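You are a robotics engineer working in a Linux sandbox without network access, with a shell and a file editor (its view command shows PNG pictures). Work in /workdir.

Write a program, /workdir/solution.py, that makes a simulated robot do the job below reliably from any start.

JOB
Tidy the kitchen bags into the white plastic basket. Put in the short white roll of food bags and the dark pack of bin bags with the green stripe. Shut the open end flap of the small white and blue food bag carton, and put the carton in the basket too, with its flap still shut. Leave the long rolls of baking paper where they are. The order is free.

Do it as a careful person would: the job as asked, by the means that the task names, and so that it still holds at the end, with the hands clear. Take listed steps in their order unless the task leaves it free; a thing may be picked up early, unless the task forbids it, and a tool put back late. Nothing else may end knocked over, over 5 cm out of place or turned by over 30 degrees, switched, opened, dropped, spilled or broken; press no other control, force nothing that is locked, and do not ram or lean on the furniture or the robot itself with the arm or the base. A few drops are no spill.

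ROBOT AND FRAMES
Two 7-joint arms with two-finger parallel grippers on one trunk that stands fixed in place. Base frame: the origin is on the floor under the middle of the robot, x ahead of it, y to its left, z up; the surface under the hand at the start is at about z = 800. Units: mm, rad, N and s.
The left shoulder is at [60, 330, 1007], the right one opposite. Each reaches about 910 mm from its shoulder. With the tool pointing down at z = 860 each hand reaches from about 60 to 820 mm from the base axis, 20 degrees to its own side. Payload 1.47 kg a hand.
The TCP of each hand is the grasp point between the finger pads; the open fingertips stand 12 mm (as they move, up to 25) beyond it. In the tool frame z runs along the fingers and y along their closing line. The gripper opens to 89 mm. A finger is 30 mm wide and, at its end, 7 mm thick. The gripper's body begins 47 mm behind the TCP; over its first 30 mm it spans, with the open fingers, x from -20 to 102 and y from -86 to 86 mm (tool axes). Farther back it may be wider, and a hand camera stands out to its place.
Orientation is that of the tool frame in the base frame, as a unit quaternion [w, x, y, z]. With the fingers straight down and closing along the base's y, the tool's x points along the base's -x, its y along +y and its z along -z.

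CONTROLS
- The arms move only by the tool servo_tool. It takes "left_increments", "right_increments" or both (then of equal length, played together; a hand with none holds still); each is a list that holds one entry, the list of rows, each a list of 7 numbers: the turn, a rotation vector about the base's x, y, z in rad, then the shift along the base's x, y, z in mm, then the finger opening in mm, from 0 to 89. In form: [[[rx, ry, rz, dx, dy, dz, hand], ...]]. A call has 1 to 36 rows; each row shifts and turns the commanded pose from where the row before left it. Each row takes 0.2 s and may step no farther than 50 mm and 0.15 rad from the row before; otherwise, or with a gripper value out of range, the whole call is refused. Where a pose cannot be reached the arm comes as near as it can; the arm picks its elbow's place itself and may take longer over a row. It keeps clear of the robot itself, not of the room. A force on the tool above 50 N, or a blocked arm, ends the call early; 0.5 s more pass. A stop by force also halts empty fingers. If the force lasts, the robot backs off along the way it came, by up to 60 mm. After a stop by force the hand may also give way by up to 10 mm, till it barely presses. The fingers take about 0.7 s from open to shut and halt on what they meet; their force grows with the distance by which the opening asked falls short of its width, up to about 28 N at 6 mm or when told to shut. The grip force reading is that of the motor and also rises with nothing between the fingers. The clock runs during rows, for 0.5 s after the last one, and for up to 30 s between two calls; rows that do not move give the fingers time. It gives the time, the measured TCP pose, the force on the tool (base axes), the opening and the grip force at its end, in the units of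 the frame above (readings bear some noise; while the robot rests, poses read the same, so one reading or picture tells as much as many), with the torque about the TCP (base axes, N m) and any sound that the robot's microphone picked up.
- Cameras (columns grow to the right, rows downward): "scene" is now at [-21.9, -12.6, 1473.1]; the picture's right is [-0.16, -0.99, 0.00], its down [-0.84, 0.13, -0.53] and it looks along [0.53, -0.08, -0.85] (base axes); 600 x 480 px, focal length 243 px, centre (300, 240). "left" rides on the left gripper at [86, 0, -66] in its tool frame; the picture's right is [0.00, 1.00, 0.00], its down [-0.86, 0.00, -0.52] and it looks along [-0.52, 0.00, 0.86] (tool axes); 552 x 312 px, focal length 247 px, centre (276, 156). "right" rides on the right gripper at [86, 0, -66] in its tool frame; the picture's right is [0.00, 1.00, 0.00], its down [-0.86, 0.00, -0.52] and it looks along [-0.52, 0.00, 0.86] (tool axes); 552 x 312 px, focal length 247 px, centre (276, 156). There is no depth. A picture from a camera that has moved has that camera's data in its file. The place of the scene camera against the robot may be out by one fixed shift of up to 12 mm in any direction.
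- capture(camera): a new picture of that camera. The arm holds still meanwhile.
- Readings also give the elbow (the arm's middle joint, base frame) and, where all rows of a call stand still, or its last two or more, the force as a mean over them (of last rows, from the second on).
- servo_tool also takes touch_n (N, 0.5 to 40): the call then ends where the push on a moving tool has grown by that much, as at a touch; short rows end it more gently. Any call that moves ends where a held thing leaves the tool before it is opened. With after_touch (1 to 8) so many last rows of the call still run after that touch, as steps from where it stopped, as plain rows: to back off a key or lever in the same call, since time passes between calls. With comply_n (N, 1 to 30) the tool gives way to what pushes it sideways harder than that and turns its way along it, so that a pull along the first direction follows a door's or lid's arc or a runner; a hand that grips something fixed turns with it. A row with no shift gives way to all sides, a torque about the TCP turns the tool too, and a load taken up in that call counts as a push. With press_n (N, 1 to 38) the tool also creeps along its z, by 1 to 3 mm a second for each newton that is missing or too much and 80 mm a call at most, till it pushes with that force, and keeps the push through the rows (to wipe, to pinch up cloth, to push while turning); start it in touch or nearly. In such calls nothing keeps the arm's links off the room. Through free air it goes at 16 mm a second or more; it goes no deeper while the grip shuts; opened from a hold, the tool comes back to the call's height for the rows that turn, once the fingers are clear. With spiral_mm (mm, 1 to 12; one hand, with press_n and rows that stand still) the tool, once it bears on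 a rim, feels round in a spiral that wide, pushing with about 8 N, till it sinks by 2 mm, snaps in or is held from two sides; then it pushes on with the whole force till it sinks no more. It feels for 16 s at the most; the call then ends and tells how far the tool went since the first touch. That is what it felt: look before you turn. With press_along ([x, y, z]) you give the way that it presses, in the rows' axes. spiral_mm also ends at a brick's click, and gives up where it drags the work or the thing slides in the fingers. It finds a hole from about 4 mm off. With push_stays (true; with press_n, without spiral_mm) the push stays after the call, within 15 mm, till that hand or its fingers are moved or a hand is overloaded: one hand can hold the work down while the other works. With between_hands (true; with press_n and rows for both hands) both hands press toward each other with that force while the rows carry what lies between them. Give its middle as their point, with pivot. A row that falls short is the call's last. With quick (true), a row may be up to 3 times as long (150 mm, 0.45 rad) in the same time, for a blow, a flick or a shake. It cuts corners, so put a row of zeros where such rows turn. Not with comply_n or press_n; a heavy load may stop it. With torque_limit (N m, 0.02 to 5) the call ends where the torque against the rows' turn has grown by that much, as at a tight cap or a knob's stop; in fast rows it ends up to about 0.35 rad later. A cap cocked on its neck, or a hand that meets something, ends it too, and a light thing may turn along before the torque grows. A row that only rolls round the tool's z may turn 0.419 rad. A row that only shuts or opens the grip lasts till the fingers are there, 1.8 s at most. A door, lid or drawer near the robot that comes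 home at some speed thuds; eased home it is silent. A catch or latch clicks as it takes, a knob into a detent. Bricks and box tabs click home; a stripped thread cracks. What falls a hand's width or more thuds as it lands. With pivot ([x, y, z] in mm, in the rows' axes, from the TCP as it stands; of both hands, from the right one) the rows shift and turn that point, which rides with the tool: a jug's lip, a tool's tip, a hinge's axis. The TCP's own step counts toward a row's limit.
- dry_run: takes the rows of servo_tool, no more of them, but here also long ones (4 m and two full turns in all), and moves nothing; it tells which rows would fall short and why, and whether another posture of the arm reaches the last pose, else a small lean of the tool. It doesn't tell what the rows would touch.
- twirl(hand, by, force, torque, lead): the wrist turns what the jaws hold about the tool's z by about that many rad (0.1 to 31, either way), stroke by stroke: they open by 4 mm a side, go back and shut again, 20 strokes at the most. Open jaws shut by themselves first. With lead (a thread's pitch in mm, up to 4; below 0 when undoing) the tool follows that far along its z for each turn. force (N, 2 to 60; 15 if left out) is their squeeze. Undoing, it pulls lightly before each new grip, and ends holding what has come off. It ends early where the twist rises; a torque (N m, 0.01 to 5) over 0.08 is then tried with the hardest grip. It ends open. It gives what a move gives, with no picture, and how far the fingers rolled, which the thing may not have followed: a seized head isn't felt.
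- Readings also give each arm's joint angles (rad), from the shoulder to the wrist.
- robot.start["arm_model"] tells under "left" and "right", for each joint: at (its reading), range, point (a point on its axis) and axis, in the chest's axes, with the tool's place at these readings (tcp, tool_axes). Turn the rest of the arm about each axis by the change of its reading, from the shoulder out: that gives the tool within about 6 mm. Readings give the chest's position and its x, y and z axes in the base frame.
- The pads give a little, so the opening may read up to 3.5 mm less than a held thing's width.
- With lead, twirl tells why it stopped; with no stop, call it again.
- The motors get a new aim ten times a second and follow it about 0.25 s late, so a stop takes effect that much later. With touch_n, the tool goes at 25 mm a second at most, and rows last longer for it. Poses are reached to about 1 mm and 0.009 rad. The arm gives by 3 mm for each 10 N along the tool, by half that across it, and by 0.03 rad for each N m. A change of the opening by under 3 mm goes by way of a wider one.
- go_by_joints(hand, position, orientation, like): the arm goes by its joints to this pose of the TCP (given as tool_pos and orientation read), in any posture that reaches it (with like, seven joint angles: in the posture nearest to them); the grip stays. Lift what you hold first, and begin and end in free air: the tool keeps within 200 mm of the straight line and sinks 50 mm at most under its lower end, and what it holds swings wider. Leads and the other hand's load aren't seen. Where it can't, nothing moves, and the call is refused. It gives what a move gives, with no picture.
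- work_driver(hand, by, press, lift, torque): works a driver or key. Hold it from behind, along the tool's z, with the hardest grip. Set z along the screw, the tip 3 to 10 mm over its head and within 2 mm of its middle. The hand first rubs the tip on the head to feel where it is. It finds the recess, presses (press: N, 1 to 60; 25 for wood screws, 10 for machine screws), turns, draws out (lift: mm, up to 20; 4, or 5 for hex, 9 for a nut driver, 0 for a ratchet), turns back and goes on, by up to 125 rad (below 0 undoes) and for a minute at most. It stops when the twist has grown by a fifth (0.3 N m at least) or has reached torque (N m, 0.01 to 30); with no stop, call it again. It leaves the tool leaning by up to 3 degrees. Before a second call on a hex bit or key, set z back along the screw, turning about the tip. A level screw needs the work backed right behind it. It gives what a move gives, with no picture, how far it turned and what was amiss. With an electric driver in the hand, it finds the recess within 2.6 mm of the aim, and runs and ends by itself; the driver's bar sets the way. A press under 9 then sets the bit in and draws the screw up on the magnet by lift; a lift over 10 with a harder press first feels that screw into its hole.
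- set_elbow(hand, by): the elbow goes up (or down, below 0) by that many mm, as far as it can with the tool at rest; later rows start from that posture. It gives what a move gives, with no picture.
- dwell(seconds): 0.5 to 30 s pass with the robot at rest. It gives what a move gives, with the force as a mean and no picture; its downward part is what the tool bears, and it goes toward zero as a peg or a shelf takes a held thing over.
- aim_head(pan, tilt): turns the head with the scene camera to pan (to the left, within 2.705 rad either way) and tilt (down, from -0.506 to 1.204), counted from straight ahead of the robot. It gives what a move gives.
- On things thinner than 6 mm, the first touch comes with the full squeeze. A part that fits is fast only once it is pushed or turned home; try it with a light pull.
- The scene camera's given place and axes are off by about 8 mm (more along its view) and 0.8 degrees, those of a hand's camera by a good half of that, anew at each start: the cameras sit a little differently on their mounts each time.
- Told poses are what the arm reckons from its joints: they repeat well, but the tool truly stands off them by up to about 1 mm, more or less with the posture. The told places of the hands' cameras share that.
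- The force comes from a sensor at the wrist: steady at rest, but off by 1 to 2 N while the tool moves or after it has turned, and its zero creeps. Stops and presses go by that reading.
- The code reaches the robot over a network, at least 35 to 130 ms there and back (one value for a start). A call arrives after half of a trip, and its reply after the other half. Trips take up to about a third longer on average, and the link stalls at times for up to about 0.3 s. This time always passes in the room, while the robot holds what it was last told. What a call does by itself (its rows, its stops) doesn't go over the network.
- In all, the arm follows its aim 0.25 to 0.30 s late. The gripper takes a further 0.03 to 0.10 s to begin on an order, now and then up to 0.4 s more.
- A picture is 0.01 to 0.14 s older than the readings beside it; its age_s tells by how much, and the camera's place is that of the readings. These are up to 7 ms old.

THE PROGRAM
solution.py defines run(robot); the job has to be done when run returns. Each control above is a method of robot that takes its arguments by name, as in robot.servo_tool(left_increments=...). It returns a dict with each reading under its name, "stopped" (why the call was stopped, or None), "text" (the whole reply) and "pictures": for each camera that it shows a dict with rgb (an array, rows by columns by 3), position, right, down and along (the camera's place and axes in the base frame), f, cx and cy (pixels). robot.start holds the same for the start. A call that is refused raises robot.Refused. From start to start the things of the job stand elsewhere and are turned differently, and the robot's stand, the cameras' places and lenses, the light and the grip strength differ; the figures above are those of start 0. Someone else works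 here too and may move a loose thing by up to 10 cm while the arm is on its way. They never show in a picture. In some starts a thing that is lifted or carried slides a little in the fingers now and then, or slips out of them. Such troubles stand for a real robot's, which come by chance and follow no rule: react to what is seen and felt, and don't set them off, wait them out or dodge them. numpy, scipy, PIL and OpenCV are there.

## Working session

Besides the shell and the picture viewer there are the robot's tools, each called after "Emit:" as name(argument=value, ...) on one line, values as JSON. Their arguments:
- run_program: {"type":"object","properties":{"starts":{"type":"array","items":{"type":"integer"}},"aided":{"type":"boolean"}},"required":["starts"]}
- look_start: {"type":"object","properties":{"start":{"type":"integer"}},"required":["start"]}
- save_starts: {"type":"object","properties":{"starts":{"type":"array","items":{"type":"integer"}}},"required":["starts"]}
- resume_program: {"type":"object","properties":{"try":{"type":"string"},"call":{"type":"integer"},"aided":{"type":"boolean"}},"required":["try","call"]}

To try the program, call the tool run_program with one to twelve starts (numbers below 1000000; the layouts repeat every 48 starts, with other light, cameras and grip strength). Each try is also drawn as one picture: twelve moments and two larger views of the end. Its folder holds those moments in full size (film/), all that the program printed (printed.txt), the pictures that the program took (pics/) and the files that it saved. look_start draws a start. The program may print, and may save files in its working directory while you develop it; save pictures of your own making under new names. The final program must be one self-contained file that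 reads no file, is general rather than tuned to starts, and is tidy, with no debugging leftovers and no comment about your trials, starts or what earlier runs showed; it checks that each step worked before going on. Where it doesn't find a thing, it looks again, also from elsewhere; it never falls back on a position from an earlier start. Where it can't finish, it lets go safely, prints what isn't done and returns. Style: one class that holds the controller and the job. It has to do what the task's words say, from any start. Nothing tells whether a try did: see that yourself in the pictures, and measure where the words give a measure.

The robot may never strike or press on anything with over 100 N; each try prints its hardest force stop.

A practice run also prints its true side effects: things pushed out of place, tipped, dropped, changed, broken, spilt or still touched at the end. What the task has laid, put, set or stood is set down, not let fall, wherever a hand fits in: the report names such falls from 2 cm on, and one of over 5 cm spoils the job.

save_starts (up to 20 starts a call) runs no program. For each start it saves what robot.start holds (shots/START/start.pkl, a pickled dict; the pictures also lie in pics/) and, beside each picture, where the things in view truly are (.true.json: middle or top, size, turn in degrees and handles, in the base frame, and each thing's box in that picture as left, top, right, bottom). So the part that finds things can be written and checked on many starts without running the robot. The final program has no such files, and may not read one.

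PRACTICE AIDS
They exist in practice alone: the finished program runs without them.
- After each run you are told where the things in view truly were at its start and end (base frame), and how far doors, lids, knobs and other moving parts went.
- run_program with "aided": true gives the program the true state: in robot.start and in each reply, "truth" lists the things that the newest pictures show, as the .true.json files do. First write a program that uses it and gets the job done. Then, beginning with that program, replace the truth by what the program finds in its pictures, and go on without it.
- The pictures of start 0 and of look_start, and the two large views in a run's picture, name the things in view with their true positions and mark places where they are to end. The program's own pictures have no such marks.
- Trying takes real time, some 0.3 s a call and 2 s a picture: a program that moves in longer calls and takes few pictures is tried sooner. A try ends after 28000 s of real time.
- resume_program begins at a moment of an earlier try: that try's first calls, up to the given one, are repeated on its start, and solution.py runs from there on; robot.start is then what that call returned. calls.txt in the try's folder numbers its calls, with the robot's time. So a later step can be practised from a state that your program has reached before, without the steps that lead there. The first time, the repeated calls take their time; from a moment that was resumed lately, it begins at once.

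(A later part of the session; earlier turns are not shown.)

```bash
cd /workdir; cat src/c_see.py
```

```text
    # ---------------------------------------------------------------- pictures

    @staticmethod
    def project(view, points):
        rays = (points - view.position) @ view.axes
        return view.centre + view.f * rays[..., :2] / np.maximum(rays[..., 2:], 1.0)

    @staticmethod
    def sample(image, pixels):
        """Interpolated values of an image; 0 outside it."""
        return map_coordinates(image, [pixels[..., 1], pixels[..., 0]], order=1)

    def make_view(self, camera, picture):
        """A picture with its camera, the maps that tell things from the counter, and what is hidden."""
        view = Record(camera=camera, position=np.array(picture["position"], float), f=picture["f"],
                      centre=np.array([picture["cx"], picture["cy"]]) - 0.5,
                      axes=np.column_stack([picture[k] for k in ("right", "down", "along")]))
        rgb = cv2.GaussianBlur(np.asarray(picture["rgb"], np.float32), (0, 0), 0.6)
        view.clear = self.clear_pixels(view, rgb.shape[:2])
        red, green, blue = cv2.split(rgb)
        values = blue[view.clear > 0] if view.clear.any() else blue
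        dark = max(np.median(values[values <= np.percentile(values, 95) / 3 + values.min()]), 8.0)
        view.shade = np.log(cv2.GaussianBlur(green, (0, 0), 2.0) + 25)
        view.light = 1 - np.exp(-blue / (3.5 * dark))
        view.blue = (blue - red) / (blue + red + dark)
        greenness = (green - np.maximum(red, blue)) / (green + dark)
        yellowness = (np.minimum(red, 1.2 * green) - blue) / (red + 2 * dark) - np.abs(red - green) / (red + dark)
        view.colour = np.maximum(np.clip((greenness - 0.08) / 0.1, 0, 1), np.clip((yellowness - 0.2) / 0.1, 0, 1))
        return view

    def clear_pixels(self, view, shape):
        """1 where the picture shows the room, 0 where the robot or a held thing is in the way."""
        clear = np.ones(shape, np.uint8)
        solids = []
        for hand in HANDS:
            solids += [apply(self.tool(hand), part) for part in self.hand_parts(self.width(hand))]
            if self.held and self.held.hand == hand:
                solids.append(apply(self.tool(hand) @ self.held.offset, corners(self.held.thing.size + 6)))
            ball = np.vstack([np.eye(3), -np.eye(3), corners(1.15)]) * 66
            chain = self.arm_chain(hand, self.joints(hand))
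            solids += [np.vstack([a + ball, b + ball]) for a, b in zip(chain, chain[1:])]
        for solid in solids:
            pairs = (solid[:, None] + (solid[None] - solid[:, None]) * np.linspace(0, 0.5, 4)[:, None, None, None])
            points = pairs.reshape(-1, 3)
            points = points[(points - view.position) @ view.axes[:, 2] > 12]
            if len(points) > 2:
                cv2.fillConvexPoly(clear, cv2.convexHull(self.project(view, points).astype(np.int32)), 0)
        clear = cv2.erode(clear, np.ones((7, 7), np.uint8), borderValue=0)
        return clear.astype(np.float32)

    # ---------------------------------------------------------------- finding things in a picture

    @staticmethod
    def make_thing(name, x, y, yaw, on_side=False, hinge=None, flap=FLAP_OPEN):
        """A thing lying flat, x along it; hinge points from a carton's axis to its open flap's fold at +x."""
        size = np.array(SIZE[name], float)[[0, 2, 1] if on_side else [0, 1, 2]]
        return Record(name=name, size=size, hinge=hinge, flap=flap, top_only=False, zoom=1.0, score=0.0,
                      pose=shift(x, y, COUNTER + size[2] / 2) @ turn(Z, yaw))

    @staticmethod
    def flap_points(thing, along, across):
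        """Points on a carton's open flap, by shares of its length and width, in the carton's frame."""
        hinge = thing.hinge
        fold = np.cross(hinge, X)
        length = np.abs(hinge) @ thing.size
        out = X * np.sin(np.radians(thing.flap)) - hinge * np.cos(np.radians(thing.flap))
        shares = grid(along, across)
        return (X * thing.size[0] + hinge * length) / 2 + shares[:, :1] * length * out + shares[:, 1:] * fold * thing.size

    def convex_parts(self, thing):
        """Corner points of the convex parts whose outline is seen, in the thing's frame."""
        half = thing.size / 2
        angles = np.arange(16) * np.pi / 8 + np.pi / 16
        ring = np.column_stack([np.cos(angles), np.sin(angles)])
        if thing.name == BASKET:
            rim, neck, foot = (np.column_stack([np.sign(ring) * (half[:2] - 30 - inset) + 30 * ring, np.full(16, z)])
                               for inset, z in ((0, half[2] - 2), (14, half[2] - 2), (35, -half[2])))
            return [rim, np.vstack([neck, foot])]
        if thing.name in ROUND:
            return [np.vstack([np.column_stack([np.full(16, end), ring * half[1]]) for end in (-half[0], half[0])])]
        flap = [] if thing.hinge is None else [self.flap_points(thing, (0, 1), (-0.5, 0.5))]
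        return [corners(thing.size)[1::2] if thing.top_only else corners(thing.size)] + flap

    def outline(self, view, thing):
        """Points along a thing's outline in a view: their places, pixels and outward normals."""
        solids = [apply(thing.pose, part * [thing.zoom, thing.zoom, 1]) for part in self.convex_parts(thing)]
        shadows = [self.project(view, solid).astype(np.float32) for solid in solids]
        hulls = [cv2.convexHull(shadow, returnPoints=False)[:, 0] for shadow in shadows]
        spacing = cv2.arcLength(shadows[0][hulls[0]], True) / 90
        found = []
        for k, hull in enumerate(hulls):
            loop = np.append(hull, hull[0])
            sides = np.diff(shadows[k][loop], axis=0)
            run = np.append(0, np.cumsum(np.linalg.norm(sides, axis=1) + 1e-6))
            steps = np.arange(spacing / 2, run[-1], spacing)
            side = np.searchsorted(run, steps) - 1
            share = ((steps - run[side]) / np.diff(run)[side])[:, None]
            points = solids[k][loop[side]] * (1 - share) + solids[k][loop[side + 1]] * share
            normals = sides[side][:, ::-1] * [1, -1] / np.diff(run)[side, None]
            pixels = self.project(view, points)
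            keep = np.ones(len(points), bool)
            if len(hulls) > 1 and (k or thing.name != BASKET):
                other = shadows[1 - k][hulls[1 - k]]
                keep = np.array([cv2.pointPolygonTest(other, tuple(p), False) < 0 for p in pixels + normals], bool)
            found.append((points[keep], pixels[keep], normals[keep]))
        return [np.vstack(column) for column in zip(*found)]

    def edges(self, view, pixels, normals, reach):
        """The best light-to-dark step within reach of each outline pixel: offset, height, whether in sight."""
        offsets = np.arange(-np.ceil(reach) - 1.5, np.ceil(reach) + 1.6, 0.5)
        line = pixels[:, None] + normals[:, None] * offsets[:, None]
        light, clear = self.sample(view.light, line), self.sample(view.clear, line)
        steps = (light[:, :-6] - light[:, 6:]) * (np.minimum(clear[:, :-6], clear[:, 6:]) > 0.9)
        offsets = offsets[3:-3]
        best = np.argmax(steps * (1 - 0.4 * (offsets / offsets[-1]) ** 2), axis=1)
        return offsets[best], steps[np.arange(len(best)), best], clear[:, clear.shape[1] // 2] > 0.9

    def fit_outline(self, view, thing, reaches=(26, 18, 12, 8, 5, 3)):
        """Slide and turn a light thing on the counter till its outline lies on the picture's edges; score it.

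        The zoom takes up the few percent by which the camera's place and lens are not known.
        """
        firm = 0.12 if thing.name == BASKET else 0.25
        distance = np.linalg.norm(thing.pose[:3, 3] - view.position)
        scale, doubt = view.f / distance, 1.5 + 700 / distance
        for reach in reaches:
            reach = max(reach * scale, 2.0)
            points, pixels, normals = self.outline(view, thing)
            offsets, steps, _ = self.edges(view, pixels, normals, reach)
            arms = (points - thing.pose[:3, 3]) * [0.01, 0.01, 0]
            motions = (X, Y, np.cross(Z, arms), arms)
            slopes = np.column_stack([np.sum((self.project(view, points + m) - pixels) * normals, 1) for m in motions])
            move, damping = np.zeros(4), np.append(np.full(3, 0.05 * scale ** 2), (reach / doubt) ** 2)
            pull = damping * [0, 0, 0, 100 * (1 - thing.zoom)]
            for _ in range(4):
                weights = np.clip(steps / firm - 0.3, 0, 1) / (1 + (3 * (offsets - slopes @ move) / reach) ** 2)
                weighted = slopes.T * weights
                move = np.linalg.solve(weighted @ slopes + np.diag(damping), weighted @ offsets + pull)
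            thing.pose = shift(move[0], move[1]) @ thing.pose @ turn(Z, move[2] / 100)
            thing.zoom = np.clip(thing.zoom + move[3] / 100, 1 - 0.02 * doubt, 1 + 0.02 * doubt)
        points, pixels, normals = self.outline(view, thing)
        _, steps, seen = self.edges(view, pixels, normals, max(2.0 * scale, 1.0))
        agree = np.clip(steps / firm, 0, 1)
        local = apply(np.linalg.inv(thing.pose), points)[:, :2] / (thing.size[:2] / 2)
        borders = [seen & (sign * local[:, k] > 0.97 - 0.5 * k) for k, sign in product((0, 1), (-1, 1))]
        worst = min((agree[border].mean() for border in borders if border.sum() > 3), default=0.0)
        thing.seen = seen.mean()
        thing.score = agree[seen].sum() / max(seen.sum(), 1) * (0.75 + 0.25 * worst)
        return thing

    def proposals(self, view, name, region, count):
        """Rough places (x, y, yaw) in a region where a patch of the thing's size stands out."""
        length, width, height = SIZE[name]
        plane = BASKET_RIM if name == BASKET else COUNTER + height / 2
        cell = 3.0
        low, high = region[0] - length, region[1] + length
        xs, ys = np.meshgrid(np.arange(low[0], high[0], cell), np.arange(low[1], high[1], cell), indexing="ij")
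        pixels = self.project(view, np.stack([xs, ys, np.full_like(xs, plane)], -1)).astype(np.float32)
        light, colour, clear = (cv2.remap(m, pixels, None, cv2.INTER_LINEAR) for m in (view.light, view.colour, view.clear))
        if name == PACK:
            colour *= clear
            mark = cv2.blur(np.maximum(colour, self.lettering(light, 7)), (5, 5))
            likely = (cv2.blur(colour, (37, 37)) > 0.004) & (mark > 0.1)
        else:
            mark = light
            likely = cv2.blur(light, (9, 9)) > 0.5
        mark = np.where(clear > 0.9, mark, np.nan)
        likely &= (xs >= region[0, 0]) & (xs <= region[1, 0]) & (ys >= region[0, 1]) & (ys <= region[1, 1])
        stride = 4 if name == BASKET else 3
        centres = np.stack([xs, ys], -1)[::stride, ::stride][likely[::stride, ::stride]]
        slant = (centres - view.position[:2]) / (view.position[2] - plane)
        spread = np.linspace(-0.75, 0.75, 6)
        border = np.vstack([grid(spread, (-1, 1)), grid((-1, 1), spread * (1 if name == BASKET else 0.5))])
        outward = np.where(np.abs(border) == 1, border, 0)
        places, scores = [], []
        for yaw in np.arange(0, np.pi, np.pi / (45 if length > 300 else 24)):
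            axes = turn(Z, yaw)[:2, :2]
            lean = np.abs(slant @ axes)
            half = np.array([length + 30 * (name == CARTON), width]) / 2 + lean * height / 2 * (name != BASKET)
            if name in ROUND:
                half[:, 1] = width / 2 * np.hypot(1, lean[:, 1])
            band = outward * [{CARTON: 30, PACK: 25}.get(name, 11), 13 if name == PACK else 11]
            rim = border * half[:, None]
            if name == BASKET:
                rim += outward * np.maximum(-outward * (slant @ axes)[:, None] * 85 - 30, 0)
            cells = [((centres[:, None] + (rim + s * band) @ axes.T - low) / cell).astype(int) for s in (-1, 1)]
            inner, outer = (mark[c[..., 0].clip(0, len(xs) - 1), c[..., 1].clip(0, xs.shape[1] - 1)] for c in cells)
            scores.append(np.nan_to_num(np.clip((inner - outer) / 0.35, -0.5, 1), nan=0.25).mean(1))
            places.append(np.column_stack([centres, np.full(len(centres), yaw)]))
        places, scores = np.vstack(places), np.concatenate(scores)
        picked = []
        while len(picked) < count and len(scores) and scores.max() > 0.33:
            picked.append(places[np.argmax(scores)])
            scores[np.linalg.norm(places[:, :2] - picked[-1][:2], axis=1) < 70] = 0
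        return picked

    @staticmethod
    def lettering(light, size):
        """1 on light strokes that are thinner than size cells."""
        strokes = cv2.morphologyEx(light, cv2.MORPH_TOPHAT, np.ones((size, size), np.uint8))
        return np.clip((strokes - 0.18) / 0.15, 0, 1)

    def top_view(self, view, image, pose, half_length, half_width):
        """An image resampled at 2 mm over the x-y plane of a pose, and the cells' x and y."""
        along, across = np.meshgrid(np.arange(-half_length, half_length + 1, 2.0),
                                    np.arange(-half_width, half_width + 1, 2.0))
        points = apply(pose, np.stack([along, across, np.zeros_like(along)], -1).reshape(-1, 3))
        return self.sample(image, self.project(view, points)).reshape(along.shape), along, across

    def fit_pack(self, view, x, y, yaw):
        """The dark pack has no sure outline on the dark counter: lay its shape round its print instead."""
        pack = self.make_thing(PACK, x, y, yaw)
        for margin in (20, 14, 10):
            (light, along, across), (colour, _, _), (clear, _, _) = (
                self.top_view(view, image, pack.pose, 150, 90) for image in (view.light, view.colour, view.clear))
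            eye = apply(np.linalg.inv(pack.pose), view.position[None])[0]
            half_width = pack.size[1] / 2 * np.hypot(1, eye[1] / eye[2])
            near = (np.abs(across) < half_width + margin) & (np.abs(along) < pack.size[0] / 2 + 1.5 * margin)
            letters = self.lettering(light, 9) * (np.abs(along) < 70 + margin)
            mass = np.maximum(colour, 0.7 * letters) * clear
            cells, weights = np.column_stack([along[near], across[near]]), mass[near]
            best = (-1.0,)
            for angle in np.radians(np.arange(-10, 11, 1.0)):
                u, v = (cells @ turn(Z, angle)[:2, :2]).T
                profile = np.histogram(v, np.arange(-90, 91, 2.0), weights=weights)[0]
                best = max(best, (np.sum(cv2.GaussianBlur(profile, (0, 0), 1.0) ** 2), angle))
            u, v = (cells @ turn(Z, best[1])[:2, :2]).T
            middles = [self.middle(values, weights, half) for values, half in ((u, 92), (v, half_width))]
            pack.pose = pack.pose @ turn(Z, best[1]) @ shift(*middles)
        inside = (np.abs(across) < half_width + 3) & (np.abs(along) < 85)
        around = ~near & (np.abs(across) < half_width + 30) & (np.abs(along) < 125)
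        covered = np.mean((mass * inside).sum(0)[np.abs(along[0]) < 70] > 2)
        tinted = min((colour * clear)[inside].mean() / 0.05, 1.0)
        plain = np.clip(1.6 - 2 * np.percentile(light[inside] * (1 - colour[inside]), 30), 0, 1)
        pack.seen = clear[(np.abs(across) < half_width) & (np.abs(along) < 110)].mean()
        alone = np.clip(1 - 3 * mass[around].mean() - 3 * colour[around].mean(), 0, 1)
        on_counter = np.clip((0.55 - np.median(light[around])) / 0.2, 0.3, 1)
        pack.score = covered * tinted * plain * alone * on_counter
        return pack

    @staticmethod
    def middle(values, weights, half):
        """The middle of the window of a given half size that holds most of the weight."""
        centres = np.arange(-30, 30.1, 1.0)
        inside = np.clip((half + 3 - np.abs(values - centres[:, None])) / 6, 0, 1) @ weights
        return centres[inside >= 0.985 * inside.max()].mean()

    def centre_on_top(self, view, carton):
        """Slide a carton along its axis till its top covers the white stretch of the picture."""
        top = carton.pose @ shift(z=carton.size[2] / 2)
        (blue, along, _), (light, _, _), (clear, _, _) = (
            self.top_view(view, image, top, 170, 0.42 * carton.size[1]) for image in (view.blue, view.light, view.clear))
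        middle = (np.abs(along) < 50) & (clear >= clear.max())
        if middle.any():
            blue = (np.percentile(blue[middle], 30) + 0.06 - blue) / 0.04
            light = (light / max(np.percentile(light[middle], 60), 0.01) - 0.6) / 0.25
            white = np.percentile(np.clip(np.minimum(blue, light), 0, 1), 75, axis=0)
            centres = np.arange(-60, 60.1, 1.0)
            beyond = np.abs(along[0] - centres[:, None]) - carton.zoom * carton.size[0] / 2
            window = np.clip(-beyond / 2, -1, 1) * (0.15 + np.exp(-np.abs(beyond) / 10)) * (beyond < 16)
            carton.pose = carton.pose @ shift(centres[np.argmax(window @ ((white - 0.5) * (clear.mean(0) > 0.7)))])

    def fit_carton(self, view, x, y, yaw, close):
        """Fit the carton's body, then try each way that its flap may stand, and keep the likeliest.

        Its blue end may look as dark as the counter, so from close by its top alone is tried too.
        """
        kinds = [(False, Z, FLAP_OPEN, 0.0), (False, Z, 65, 0.02)]
        if close:
            kinds += [(False, Z, flap, 0.03) for flap in (30, 48, 82, 130, 160)]
            kinds += [(True, hinge, flap, 0.08) for hinge in (Y, -Y) for flap in (65, FLAP_OPEN)]
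            kinds += [(False, -Z, 80, 0.06)] * (self.flap == "pushed")
        if self.flap != "open":
            unlikely = 0.06 if self.flap == "pushed" else -0.12
            kinds += [(False, None, 0, unlikely)] + close * [(True, None, 0, unlikely + 0.04)]
        bodies = {}
        for on_side in {False, close}:
            bodies[on_side] = body = self.make_thing(CARTON, x, y, yaw, on_side)
            body.top_only = close
            for reaches in ((26, 18, 12), (8, 5)):
                self.centre_on_top(view, self.fit_outline(view, body, reaches))
        fits = []
        for (on_side, hinge, flap, unlikely), flip, top_only in product(kinds, (0, np.pi), {False, close}):
            carton = Record(**{**vars(bodies[on_side]), "hinge": hinge, "flap": flap, "top_only": top_only})
            carton.pose = carton.pose @ turn(Z, flip)
            self.fit_outline(view, carton, (3,) if close else (12, 5))
            top = grid(np.linspace(-0.47, 0.47, 30), np.linspace(-0.4, 0.4, 9), (0.5,)) * carton.size
            pixels = self.project(view, apply(carton.pose, top))
            blue, light, shown = (self.sample(image, pixels) for image in (view.blue, view.light, view.clear))
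            shown = shown >= shown.max()
            white = np.median(blue[shown])
            printed = np.clip((np.percentile(blue[shown], 93) - white) / 0.04, 0, 1)
            carton.score *= (0.6 + 0.4 * printed) * np.clip(np.percentile(light[shown], 15) / 0.5, 0, 1)
            inked = (blue > white + 0.05) & shown
            carton.score -= sum(0.3 * max(inked[end * top[:, 0] > 60].mean() - 0.4, 0) for end in (-1, 1))
            if carton.hinge is Z:
                # The flap is blue, and the large print lies on the left as one looks toward the flap.
                on_flap = self.flap_points(carton, (0.2, 0.4, 0.6, 0.8), (-0.3, 0, 0.3))
                pixels = self.project(view, apply(carton.pose, on_flap))
                missing = (self.sample(view.blue, pixels) < white + 0.03) * self.sample(view.clear, pixels)
                carton.score -= 0.15 * missing.mean() * np.clip(np.linalg.norm(pixels[1] - pixels[-2]) / 6, 0.6, 1)
                unlikely -= 0.06 * np.clip(20 * np.mean(inked * np.sign(top[:, 1])), -1, 1)
            fits.append((carton.score - unlikely, len(fits), carton))
        return max(fits)[2]

    def fit_roll(self, view, name, x, y, yaw):
        roll = self.fit_outline(view, self.make_thing(name, x, y, yaw))
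        (light, _, _), (blue, _, _), (clear, _, _) = (
            self.top_view(view, image, roll.pose, roll.size[0] / 2 - 22, 10) for image in (view.light, view.blue, view.clear))
        shown = clear >= clear.max()
        plain = np.clip(1.6 - np.ptp(np.percentile(blue[shown], (5, 95))) / 0.08, 0.3, 1)
        roll.score *= plain * np.clip(np.percentile(light[shown], 10) / 0.6, 0, 1)
        return roll

    def fit_basket(self, view, x, y, yaw):
        """The basket's slots and inner edges may catch a fit, so a poor one is begun again from places nearby."""
        fits = []
        for step in ((0, 0), (50, 0), (-50, 0), (95, 0), (-95, 0), (0, 45), (0, -45)):
            basket = self.make_thing(BASKET, x, y, yaw)
            basket.pose = basket.pose @ shift(*step)
            self.fit_outline(view, basket)
            (light, _, _), (clear, _, _) = (
                self.top_view(view, image, basket.pose @ shift(z=55), 180, 125) for image in (view.light, view.clear))
            white = np.mean(cv2.blur(light, (7, 7))[clear >= clear.max()] > 0.5) + 0.15 * (PACK in self.contents)
            basket.score *= np.clip((white - 0.6) / 0.3, 0, 1)
            fits.append(basket)
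            if self.merit(basket) > 0.88 or fits[0].score < 0.1:
                break
        return max(fits, key=self.merit)

    def fit(self, view, name, x, y, yaw, close=False):
        if name == BASKET:
            return self.fit_basket(view, x, y, yaw)
        if name == PACK:
            return self.fit_pack(view, x, y, yaw)
        if name == CARTON:
            return self.fit_carton(view, x, y, yaw, close)
        return self.fit_roll(view, name, x, y, yaw)

    @staticmethod
    def merit(thing):
        """A fit's score, lessened where much of the thing is out of sight."""
        return thing.score * min(thing.seen + 0.35, 1)

    def detect(self, view, name, near=None, radius=140):
        """All fits of a thing in a view, best first: over the whole work area, or round a point."""
        if near is None:
            region = np.array([[-150.0, -950.0], [1000.0, 950.0]])
        else:
            region = near[:2] + np.array([[-radius], [radius]])
        close = near is not None and view.camera != "scene"
        fits = [self.fit(view, name, *place, close) for place in self.proposals(view, name, region, 4 if near is None else 2)]
        return sorted(fits, key=self.merit, reverse=True)

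    def slippage(self, hold, view):
        """How a held thing has moved since the picture of its grip: its swing and its new pose in the tool frame.

        Its upper side is moved about till it looks in the new picture as it did in the first.
        """
        first, now = (np.tanh((v.shade - cv2.GaussianBlur(v.shade, (0, 0), 40)) / 0.05) for v in (hold.view, view))
        half = hold.thing.size / 2
        points = grid(np.arange(-half[0], half[0] + 9, 4), np.linspace(-1, 1, 25) * (half[1] + 8), half[2:])
        if hold.thing.name in ROUND:
            points[:, 2] = np.sqrt(np.maximum(half[1] ** 2 - points[:, 1] ** 2, (0.4 * half[1]) ** 2))
        pixels = self.project(hold.view, apply(hold.tool @ hold.gripped, points))
        shown = self.sample(hold.view.clear, pixels) > 0.9
        points, before = points[shown], self.sample(first, pixels[shown])
        best = np.zeros(3)
        for steps in (grid(np.arange(-70, 51, 5), np.arange(-12, 13, 4), np.arange(0, 31, 5)),
                      grid(*[np.arange(-3, 3.1, 1)] * 3)):
            tries = best + steps
            offsets = np.array([shift(x, 0, z) @ turn(Y, np.radians(swing)) @ hold.gripped for swing, x, z in tries])
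            pixels = self.project(hold.view, apply(hold.tool @ offsets, points))
            shown = self.sample(hold.view.clear, pixels) > 0.9
            a, b = (shown * (values - np.sum(values * shown, 1, keepdims=True) / (shown.sum(1, keepdims=True) + 1e-6))
                    for values in (before, self.sample(now, pixels)))
            likeness = np.sum(a * b, 1) / (np.linalg.norm(a, axis=1) * np.linalg.norm(b, axis=1) + 1e-6)
            likeness *= np.minimum(shown.mean(1) / 0.6, 1)
            k = np.argmax(likeness - np.abs(tries) @ [0.0005, 0.001, 0.0005])
            best = tries[k]
        return np.radians(best[0]), offsets[k]

    def floor_look(self, view):
        """The lightness over the basket's floor, blurred across its slots."""
        plane = self.floor() @ shift(z=22)
        light, clear = (cv2.blur(self.top_view(view, image, plane, *FLOOR_MAP)[0], (6, 10)) for image in (view.light, view.clear))
        return np.where(clear > 0.9, light, np.nan)

    @staticmethod
    def changes(look, before):
        """The broad patches where a light thing has covered the dark slots, or a dark thing the light floor."""
        change = np.nan_to_num(look - before)
        patches = np.zeros(change.shape, bool)
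        for differs, gaps, breadth in ((change > 0.045, 5, 11), (change < -0.2, 13, 15)):
            differs = np.pad(differs, 16).astype(np.uint8)
            for operation, size in ((cv2.MORPH_CLOSE, gaps), (cv2.MORPH_OPEN, breadth)):
                differs = cv2.morphologyEx(differs, operation, cv2.getStructuringElement(cv2.MORPH_ELLIPSE, (size, size)))
            patches |= differs[16:-16, 16:-16] > 0
        return patches
```

```bash
cd /workdir; ls runs/024_start23; awk '{n=substr($0,2,3)+0} n>=22 && n<=32' runs/024_start23/log.txt | cut -c1-260; cat dev/wrap.py | head -120; cat dev/rp.py
```

```text
calls.log
calls.txt
film
film.png
log.txt
pics
printed.txt
solution.py
views.pkl
[ 25   55]     close right basket (570,-297) y175 sc 0.92 seen 0.86 z1.01  | err [-1.0, -0.0] dyaw -0.7
[ 25   55]     arrival food bag roll True True share 1.15
[ 25   55]  tidy bin bag pack
[ 25   55]   pick_up bin bag pack
[ 25   55]      grip right cost 0.9 kind (10, 15) roll 10 open 88.0 direct True cpu 1.8
[ 27   59]    REFUSED go_by_joints it found no way there; nothing moved
[ 28   63]  SETBACK the right hand fell short: out of reach
[ 28   63]  tidy bin bag pack
[ 28   63]   pick_up bin bag pack
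[ 28   63]      grip right cost 0.9 kind (10, 15) roll 10 open 88.0 direct True cpu 2.5
[ 29   63]    REFUSED go_by_joints it found no way there; nothing moved
[ 30   68]  SETBACK the right hand fell short: out of reach
[ 30   68]  tidy bin bag pack
[ 30   68]   pick_up bin bag pack
[ 30   68]      grip right cost 0.9 kind (10, 15) roll 10 open 88.0 direct True cpu 2.4
[ 31   68]    REFUSED go_by_joints it found no way there; nothing moved
[ 32   73]  SETBACK the right hand fell short: out of reach
[ 32   73]  tidy bin bag pack
[ 32   73]   pick_up bin bag pack
[ 32   73]      grip right cost 0.9 kind (10, 15) roll 10 open 88.0 direct True cpu 1.8


# ======================================================================= DEV ONLY
import pickle, time, traceback, copy
TRUE = {'food bag roll': ROLL, 'roll of bin bags': PACK, 'food bag carton': CARTON, 'white basket': BASKET,
        'unwrapped baking paper roll': PAPER}


def fmt(t):
    return f"{t.name.split()[-1]} ({t.pose[0,3]:.0f},{t.pose[1,3]:.0f}) y{np.degrees(heading(t.pose[:,0])):.0f} sc {t.score:.2f} seen {getattr(t,'seen',-1):.2f} z{t.zoom:.2f}" + (f" h{None if t.hinge is None else t.hinge.astype(int).tolist()}{t.flap}{' SIDE' * bool(t.size[1]<t.size[2])}" if t.name == CARTON else '')


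class Dev(Tidier):
    def __init__(self, robot):
        self.ncall = 0
        self.saved = []
        self.truth = {}
        self.depth = 0
        super().__init__(robot)
        self.note_truth(robot.start)

    def note_truth(self, reply):
        for t in reply.get('truth') or []:
            self.truth[TRUE.get(t['name'], t['name'])] = t

    def log(self, *a):
        with open('log.txt', 'a') as f:
            print(f"[{self.ncall:3d} {self.state.get('clock', 0):4.0f}]", ' ' * self.depth, *a, file=f)

    def attempt(self, step, *a):
        try:
            step(*a)
        except (RuntimeError, self.robot.Refused) as e:
            self.log('SETBACK', str(e)[:150])
            print('Setback', self.ncall, str(e)[:80])
            return False
        return True

    def call(self, control, **kw):
        self.ncall += 1
        try:
            reply = super().call(control, **kw)
        except self.robot.Refused as e:
            self.log('REFUSED', control, e)
            raise
        finally:
            s = self.state
            hands = [h for h in HANDS if kw.get('hand') == h or h + '_increments' in kw]
            with open('calls.log', 'a') as f:
                f.write(f"{self.ncall} {s.get('clock')} {control} {kw.get('camera', '')} { {k: v for k, v in kw.items() if k in ('touch_n', 'press_n')} or ''} " + ' '.join(
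                    f"{h} pos {s[h + '_tool_pos']} w {s[h + '_grip_width']} gf {s[h + '_gripper_force']} F {s[h + '_contact_force']} T {s[h + '_wrist_torque']} q {np.round(s[h + '_joint angles'], 2).tolist()}" for h in hands)
                    + f" {s.get('stopped') or ''} {s.get('heard') or ''}\n")
                s.pop('heard', None)
        if reply.get('stopped') and not (self.held and 'as was asked' in reply['stopped']):
            self.log('stopped', control, reply['stopped'][:90].replace('the force on the tool changed by as much as was asked', 'TOUCH'), [np.round(self.state[h + '_contact_force'], 1).tolist() for h in HANDS])
        if reply.get('heard'):
            self.log('heard', reply['heard'])
        if control == 'capture':
            self.note_truth(reply)
            self.saved.append(dict(n=self.ncall, camera=kw['camera'], picture=reply['pictures'][kw['camera']], truth=reply.get('truth'),
                                   state={k: v for k, v in self.state.items() if k not in ('pictures', 'truth')},
                                   held=self.held and copy.deepcopy(Record(**{k: v for k, v in vars(self.held).items() if k != 'view'})), things=copy.deepcopy(self.things), contents=copy.deepcopy(self.contents)))
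        return reply

    def err(self, t):
        q = self.truth.get(t.name)
        if not q:
            return ''
        c = np.array(q.get('centre') or q.get('top'))
        period = 360 if t.hinge is not None else 180
        return f" | err {np.round(t.pose[:2,3]-c[:2]).tolist()} dyaw {wrap(np.degrees(heading(t.pose[:,0]))-q['yaw'], period):.1f}"

    def search(self, name):
        old = set(self.things)
        super().search(name)
        for t in self.things.values():
            if t.name not in old:
                self.log('  found', fmt(t), self.err(t))

    def lies_below(self, hand, thing):
        r = super().lies_below(hand, thing)
        if not r:
            self.log('  NOT BELOW', self.err(thing))
        return r

    def check_hold(self):
        r = super().check_hold()
        N = self.held.offset @ np.linalg.inv(self.held.gripped)
        self.log('  hold %.0f %.0f %.0f' % (np.degrees(np.arctan2(N[0, 2], N[0, 0])), N[0, 3], N[2, 3]))
        return r

    def check_arrival(self, name, laid=None):
        n = len(self.floor_looks)
        super().check_arrival(name, laid)
        L = self.floor_looks
        self.log('  arrival', name, bool(laid), name in self.contents, 'share %.2f' % (4 * self.changes(L[-1], L[-2]).sum() / SIZE[name][0] / SIZE[name][1]) if len(L) > n else '')

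    def set_down(self, pose, over):
        b = self.things.get(BASKET)
        L = np.linalg.inv(self.floor()) @ pose @ self.held.offset if b else np.eye(4)
        r = super().set_down(pose, over)
        self.log('  set_down at', L[:2, 3].round().tolist(), 'x' if abs(L[0, 0]) < .5 else 'l', 'tilt %.0f' % np.degrees(np.arccos(min(L[2, 2], 1))), 'height', r if r is None else round(r, 1))
        return r

    def look_closely(self, hand, name, *a, **k):
        t, v = super().look_closely(hand, name, *a, **k)
        self.log('  close', hand, fmt(t), self.err(t))
        return t, v

    def choose_grip(self, thing):
        t0 = time.process_time()
        g = super().choose_grip(thing)
        self.log('  grip', None if g is None else f"{g.hand} cost {g.cost:.1f} kind {g.kind} roll {np.degrees(g.roll):.0f} open {g.opening} direct {g.direct}", f"cpu {time.process_time()-t0:.1f}")
        return g


def traced(name):
    def method(self, *a, **k):
        self.log(name, *[x if isinstance(x, (str, int, float, list)) else '' for x in a])
        self.depth += 1
# replay helpers for views.pkl
import sys,pickle,time,types,glob,os
exec(open('/workdir/dev/final.py').read())
import __main__
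TN={ROLL:'food bag roll',PACK:'roll of bin bags',CARTON:'food bag carton',BASKET:'white basket',PAPER:'unwrapped baking paper roll'}
_c={}
def load(run):
    p=glob.glob(f'/workdir/runs/{run}*/views.pkl')[0] if not os.path.exists(run) else run
    if p not in _c: _c[p]=pickle.load(open(p,'rb'))
    return _c[p]
def at(run,n):
    d=load(run); r=[v for v in d['views'] if v['n']==n][0]
    t=Tidier(types.SimpleNamespace(start=d['start'])); t.state.update(r['state']); t.held=r['held']; t.things=dict(r['things']); t.contents={k:None for k in r['contents']}
    return t,t.make_view(r['camera'],r['picture']),r
def tru(r,name):
    for q in r['truth'] or []:
        if q['name']==TN[name]: return np.array(q.get('centre') or q.get('top')),np.radians(q['yaw'])
def draw(t,view,th,im,col=(0,255,255)):
    for part in t.convex_parts(th):
        h=cv2.convexHull((t.project(view,apply(th.pose,part*[th.zoom,th.zoom,1]))*16).clip(-3e4,3e4).astype(np.int32)); cv2.polylines(im,[h],True,col,1,cv2.LINE_AA,4)
    u=t.project(view,th.pose[:3,3]); cv2.putText(im,'%.2f'%th.score,(int(u[0]),int(u[1])),0,.4,col,1)
def pic(r,view=None,label=''):
    im=np.ascontiguousarray(r['picture']['rgb'][:,:,::-1]).copy()
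    if view is not None: im[view.clear==0]=im[view.clear==0]//2+np.array([0,0,60],np.uint8)
    cv2.putText(im,f"{label} {r['n']}{r['camera'][0]}",(3,14),0,.5,(0,255,0),1); return im
def sheet(ims,cols=3,scale=1.0,out='/workdir/dev/v.png'):
    H=max(i.shape[0] for i in ims); W=max(i.shape[1] for i in ims)
    ims=[cv2.copyMakeBorder(i,0,H-i.shape[0],0,W-i.shape[1],0) for i in ims]
    while len(ims)%cols: ims.append(ims[0]*0)
    im=np.vstack([np.hstack(ims[i:i+cols]) for i in range(0,len(ims),cols)])
    cv2.imwrite(out,cv2.resize(im,None,fx=scale,fy=scale,interpolation=cv2.INTER_AREA))
def fmt(t): return f"{t.name[:6]} ({t.pose[0,3]:.0f},{t.pose[1,3]:.0f}) yaw {np.degrees(heading(t.pose[:,0])):.0f} sc {t.score:.2f} seen {t.seen:.2f} z {t.zoom:.3f} h {None if t.hinge is None else t.hinge.astype(int).tolist()} {'side' if t.size[1]<t.size[2] else ''}"
```

```bash
cd /workdir; sed -n 20,36p runs/024_start23/calls.log | cut -c1-330;  sed -n 100,115p runs/024_start23/calls.log | cut -c1-330; grep -l REFUSED runs/0[12]*/log.txt | while read f; do echo $f $(grep -c REFUSED $f); done
```

```text
20 48.6 servo_tool   right pos [662.5, -304.5, 837.4] w 51.2 gf 0.1 F [0.1, 0.0, 0.0] T [-0.01, 0.01, 0.01] q [0.01, 0.44, 0.0, 1.94, 0.31, 0.5, -1.76]  
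21 49.7 servo_tool   right pos [652.8, -309.3, 869.7] w 51.2 gf 0.0 F [0.3, 0.0, -0.2] T [-0.01, 0.07, 0.0] q [0.0, 0.35, -0.0, 1.96, 0.29, 0.56, -1.74]  
22 51.4 servo_tool   right pos [652.5, -310.3, 984.9] w 51.2 gf 0.1 F [0.0, 0.0, 0.0] T [-0.01, 0.0, 0.01] q [0.0, 0.21, -0.02, 1.82, 0.22, 0.85, -1.66]  
23 52.7 servo_tool   right pos [652.7, -310.3, 985.1] w 88.8 gf 0.1 F [0.1, 0.1, 0.2] T [-0.02, 0.02, 0.0] q [0.0, 0.21, -0.02, 1.82, 0.22, 0.85, -1.66]  
24 54.9 go_by_joints   right pos [420.4, -306.7, 1180.2] w 88.8 gf 0.2 F [1.0, -0.3, 0.1] T [0.02, 0.13, 0.03] q [0.07, -0.92, -0.0, 2.46, -0.01, 0.87, -0.52]  
25 54.9 capture right    
26 58.7 go_by_joints   right pos [366.3, -70.8, 1117.1] w 88.8 gf 0.1 F [0.7, -0.3, 0.1] T [0.02, 0.08, 0.06] q [0.63, -0.69, 0.0, 2.44, 0.2, 0.84, -0.52]  
27 58.7 go_by_joints   right pos [366.3, -70.8, 1117.1] w 88.8 gf 0.1 F [0.7, -0.3, 0.1] T [0.02, 0.08, 0.06] q [0.63, -0.69, 0.0, 2.44, 0.2, 0.84, -0.52]  
28 62.7 servo_tool   right pos [238.5, 238.8, 975.1] w 88.8 gf 0.1 F [0.2, 0.2, 0.1] T [-0.03, 0.02, 0.02] q [0.96, 0.15, 0.27, 2.01, 0.35, 0.56, -0.48]  
29 62.7 go_by_joints   right pos [238.5, 238.8, 975.1] w 88.8 gf 0.1 F [0.2, 0.2, 0.1] T [-0.03, 0.02, 0.02] q [0.96, 0.15, 0.27, 2.01, 0.35, 0.56, -0.48]  
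30 67.8 servo_tool   right pos [238.6, 239.0, 975.4] w 88.8 gf 0.2 F [0.3, 0.4, 0.2] T [-0.06, 0.02, 0.03] q [0.96, 0.15, 0.27, 2.01, 0.35, 0.56, -0.48]  
31 67.8 go_by_joints   right pos [238.6, 239.0, 975.4] w 88.8 gf 0.2 F [0.3, 0.4, 0.2] T [-0.06, 0.02, 0.03] q [0.96, 0.15, 0.27, 2.01, 0.35, 0.56, -0.48]  
32 73.0 servo_tool   right pos [238.6, 239.0, 975.4] w 88.8 gf 0.0 F [0.1, 0.6, 0.1] T [-0.08, -0.01, 0.01] q [0.96, 0.15, 0.27, 2.01, 0.35, 0.56, -0.48]  
33 73.0 go_by_joints   right pos [238.6, 239.0, 975.4] w 88.8 gf 0.0 F [0.1, 0.6, 0.1] T [-0.08, -0.01, 0.01] q [0.96, 0.15, 0.27, 2.01, 0.35, 0.56, -0.48]  
34 77.3 servo_tool   right pos [238.6, 239.0, 975.4] w 88.8 gf 0.1 F [0.0, 0.6, 0.1] T [-0.09, -0.02, 0.02] q [0.96, 0.15, 0.27, 2.01, 0.35, 0.56, -0.48]  
35 79.0 go_by_joints   right pos [352.3, -87.8, 1107.3] w 88.8 gf 0.1 F [0.8, -0.2, -0.2] T [0.02, 0.1, 0.04] q [0.43, -0.51, 0.13, 2.17, 0.23, 1.28, -0.16]  
36 80.5 go_by_joints   right pos [329.6, -330.4, 1200.3] w 88.8 gf 0.0 F [0.7, -0.4, 0.0] T [0.03, 0.12, 0.01] q [0.0, -0.58, -0.0, 1.88, 0.0, 1.84, 0.28]  
100 200.3 servo_tool   right pos [531.9, -257.3, 982.5] w 73.9 gf 0.1 F [-0.1, 0.2, -0.1] T [-0.03, 0.0, -0.01] q [0.19, -0.02, -0.14, 2.05, 0.28, 1.08, 0.0]  
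101 201.4 servo_tool   right pos [532.0, -257.3, 982.4] w 88.8 gf 0.1 F [0.1, 0.1, -0.2] T [-0.02, 0.02, 0.0] q [0.19, -0.02, -0.14, 2.05, 0.28, 1.08, 0.0]  
102 203.3 go_by_joints   right pos [420.0, -307.3, 1179.8] w 88.8 gf 0.0 F [-0.3, -0.1, 0.4] T [0.0, 0.02, 0.0] q [0.07, -0.92, -0.0, 2.47, -0.01, 0.86, -0.52]  
103 203.3 capture right    
104 207.7 go_by_joints   right pos [366.5, -71.6, 1118.2] w 88.8 gf 0.1 F [-0.1, 0.0, 0.3] T [-0.02, 0.0, -0.01] q [0.63, -0.7, 0.0, 2.44, 0.2, 0.83, -0.51]  
105 207.7 go_by_joints   right pos [366.5, -71.6, 1118.2] w 88.8 gf 0.1 F [-0.1, 0.0, 0.3] T [-0.02, 0.0, -0.01] q [0.63, -0.7, 0.0, 2.44, 0.2, 0.83, -0.51]  
106 211.7 servo_tool   right pos [237.7, 239.6, 975.7] w 88.8 gf 0.3 F [-0.6, 0.4, 0.3] T [-0.07, -0.09, -0.05] q [0.96, 0.16, 0.27, 2.0, 0.36, 0.58, -0.49]  
107 211.7 go_by_joints   right pos [237.7, 239.6, 975.7] w 88.8 gf 0.3 F [-0.6, 0.4, 0.3] T [-0.07, -0.09, -0.05] q [0.96, 0.16, 0.27, 2.0, 0.36, 0.58, -0.49]  
108 214.9 servo_tool   right pos [238.5, 239.7, 975.8] w 88.8 gf 0.1 F [-0.8, 0.4, 0.1] T [-0.06, -0.11, -0.05] q [0.96, 0.16, 0.27, 2.0, 0.36, 0.58, -0.49]  
109 214.9 go_by_joints   right pos [238.5, 239.7, 975.8] w 88.8 gf 0.1 F [-0.8, 0.4, 0.1] T [-0.06, -0.11, -0.05] q [0.96, 0.16, 0.27, 2.0, 0.36, 0.58, -0.49]  
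110 219.6 servo_tool   right pos [238.5, 239.7, 975.9] w 88.8 gf 0.0 F [-0.7, 0.5, 0.1] T [-0.07, -0.08, -0.05] q [0.96, 0.16, 0.27, 2.0, 0.36, 0.58, -0.49]  
111 219.6 go_by_joints   right pos [238.5, 239.7, 975.9] w 88.8 gf 0.0 F [-0.7, 0.5, 0.1] T [-0.07, -0.08, -0.05] q [0.96, 0.16, 0.27, 2.0, 0.36, 0.58, -0.49]  
112 224.4 servo_tool   right pos [238.5, 239.7, 975.9] w 88.8 gf 0.0 F [-0.5, 0.5, 0.0] T [-0.05, -0.07, -0.04] q [0.96, 0.16, 0.27, 2.0, 0.36, 0.58, -0.49]  
113 226.1 go_by_joints   right pos [352.1, -87.1, 1108.1] w 88.8 gf 0.0 F [-0.1, 0.0, 0.2] T [-0.01, -0.01, -0.01] q [0.43, -0.51, 0.13, 2.17, 0.23, 1.28, -0.16]  
114 227.6 go_by_joints   right pos [329.8, -330.3, 1200.3] w 88.8 gf 0.0 F [0.0, -0.3, -0.3] T [0.04, 0.02, -0.01] q [-0.0, -0.58, 0.0, 1.88, 0.0, 1.84, 0.27]  
115 229.7 go_by_joints   right pos [173.6, -574.2, 1200.0] w 88.8 gf 0.0 F [-1.9, 0.6, 0.2] T [-0.08, -0.27, 0.0] q [-1.11, -0.58, -0.01, 1.88, -0.01, 1.84, 1.06]  
runs/018_start33/log.txt 19
runs/023_start33/log.txt 1
runs/023_start44/log.txt 1
runs/024_start23/log.txt 8
runs/024_start27/log.txt 1
runs/024_start4/log.txt 1
```

View /workdir/runs/024_start23/film.png

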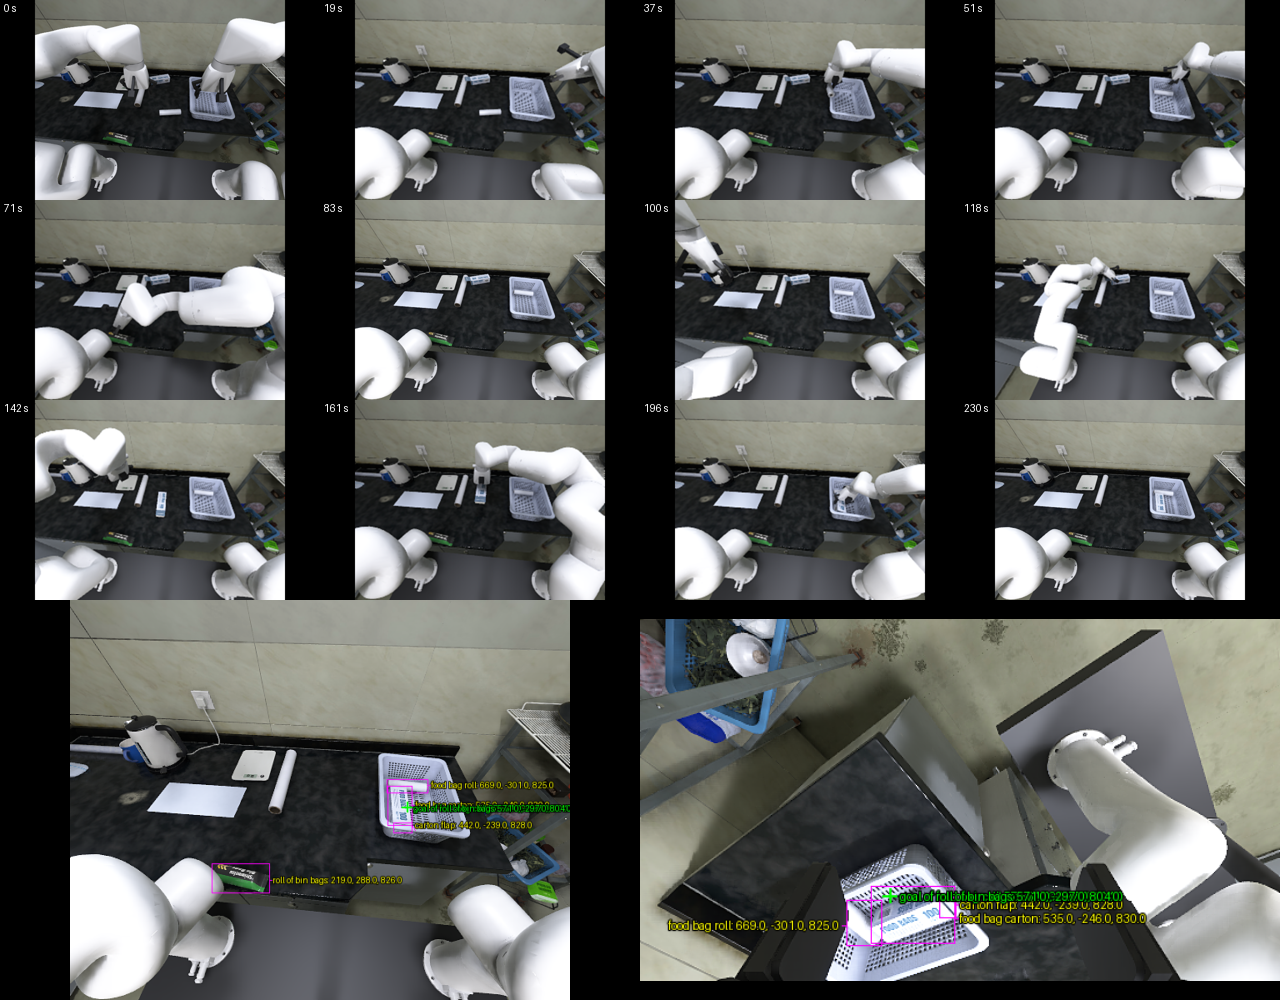

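```bash
cd /workdir; cp solution.py dev/sol_keep.py; cat > solution.py <<'EOF'
import numpy as np
def run(robot):
    for d in ([0,0,0,0,60,0],[0,0,0,0,120,0],[0,0,0,-60,0,0],[0,0,0,60,60,0],[0,0,0,0,50,-100]):
        r=robot.dry_run(right_increments=[[d+[89]]])
        print(d, r['text'][:600])
EOF
sed -n 27,30p runs/024_start23/calls.txt | cut -c1-300
```

```text
27 62.7 s servo_tool
28 67.8 s servo_tool
29 73.0 s servo_tool
30 77.3 s servo_tool
```

Emit:
resume_program(try="runs/024_start23", call=28)

```text
start 23: the program ran to its end; ended at 66 s after 5 calls; force stops 0; side effects: none; picture: runs/025_start23/film.png
truly, at the start (base frame, mm): food bag roll middle [445.0, -23.0, 820.0], turned -82.0 degrees; white basket top [571.0, -297.0, 804.0], turned 176.0 degrees; carton flap middle [774.0, 200.0, 857.0], turned to 99.5 degrees (shut 0.0, open 170.0); food bag carton middle [816.0, 87.0, 826.0], turned 110.0 degrees; roll of bin bags middle [219.0, 288.0, 826.0], turned 83.0 degrees; white basket middle [571.0, -297.0, 857.0], turned 176.0 degrees; unwrapped baking paper roll middle [665.0, 232.0, 825.0], turned 0.0 degrees
truly, at the end (base frame, mm): food bag roll middle [669.0, -301.0, 825.0], turned 86.0 degrees; carton flap middle [774.0, 200.0, 857.0], turned to 99.5 degrees (shut 0.0, open 170.0); food bag carton middle [816.0, 87.0, 826.0], turned 110.0 degrees; roll of bin bags middle [219.0, 288.0, 826.0], turned 83.0 degrees
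truly, parts that move: carton flap turns from 0 (shut) to 170 (open) degrees: 99.5 at the start, 99.5 to 99.5 on the way, 99.5 at the end; rear dust tab turns from 0 (shut) to 150 (open) degrees: 0 at the start, 0 to 0 on the way, 0 at the end; kitchen scale tare button slides from 0 (shut) to 2 (open) mm: -0 at the start, -0 to -0 on the way, -0 at the end; second drawer slides from 0 (shut) to 595 (open) mm: 0 at the start, 0 to 0 on the way, 0 at the end
[0, 0, 0, 0, 60, 0] right hand would fall short: row 1 (row 1: the arm would meet the other arm; short by 60.0 mm and 0.0 rad; no clear posture reaches the last pose from here)
[0, 0, 0, 0, 120, 0] right hand would fall short: row 1 (row 1: the arm would meet the other arm; short by 120.0 mm and 0.0 rad; another posture of the arm reaches the last pose)
[0, 0, 0, -60, 0, 0] right hand would fall short: row 1 (row 1: the arm would meet the other arm; short by 60.0 mm and 0.0 rad; no clear posture reaches the last pose from here)
[0, 0, 0, 60, 60, 0] right hand would fall short: row 1 (row 1: the arm would meet the other arm; short by 85.0 mm and 0.0 rad; another posture of the arm reaches the last pose)
[0, 0, 0, 0, 50, -100] right hand would fall short: row 1 (row 1: the arm would meet the other arm; short by 112.0 mm and 0.0 rad; another posture of the arm reaches the last pose)
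```

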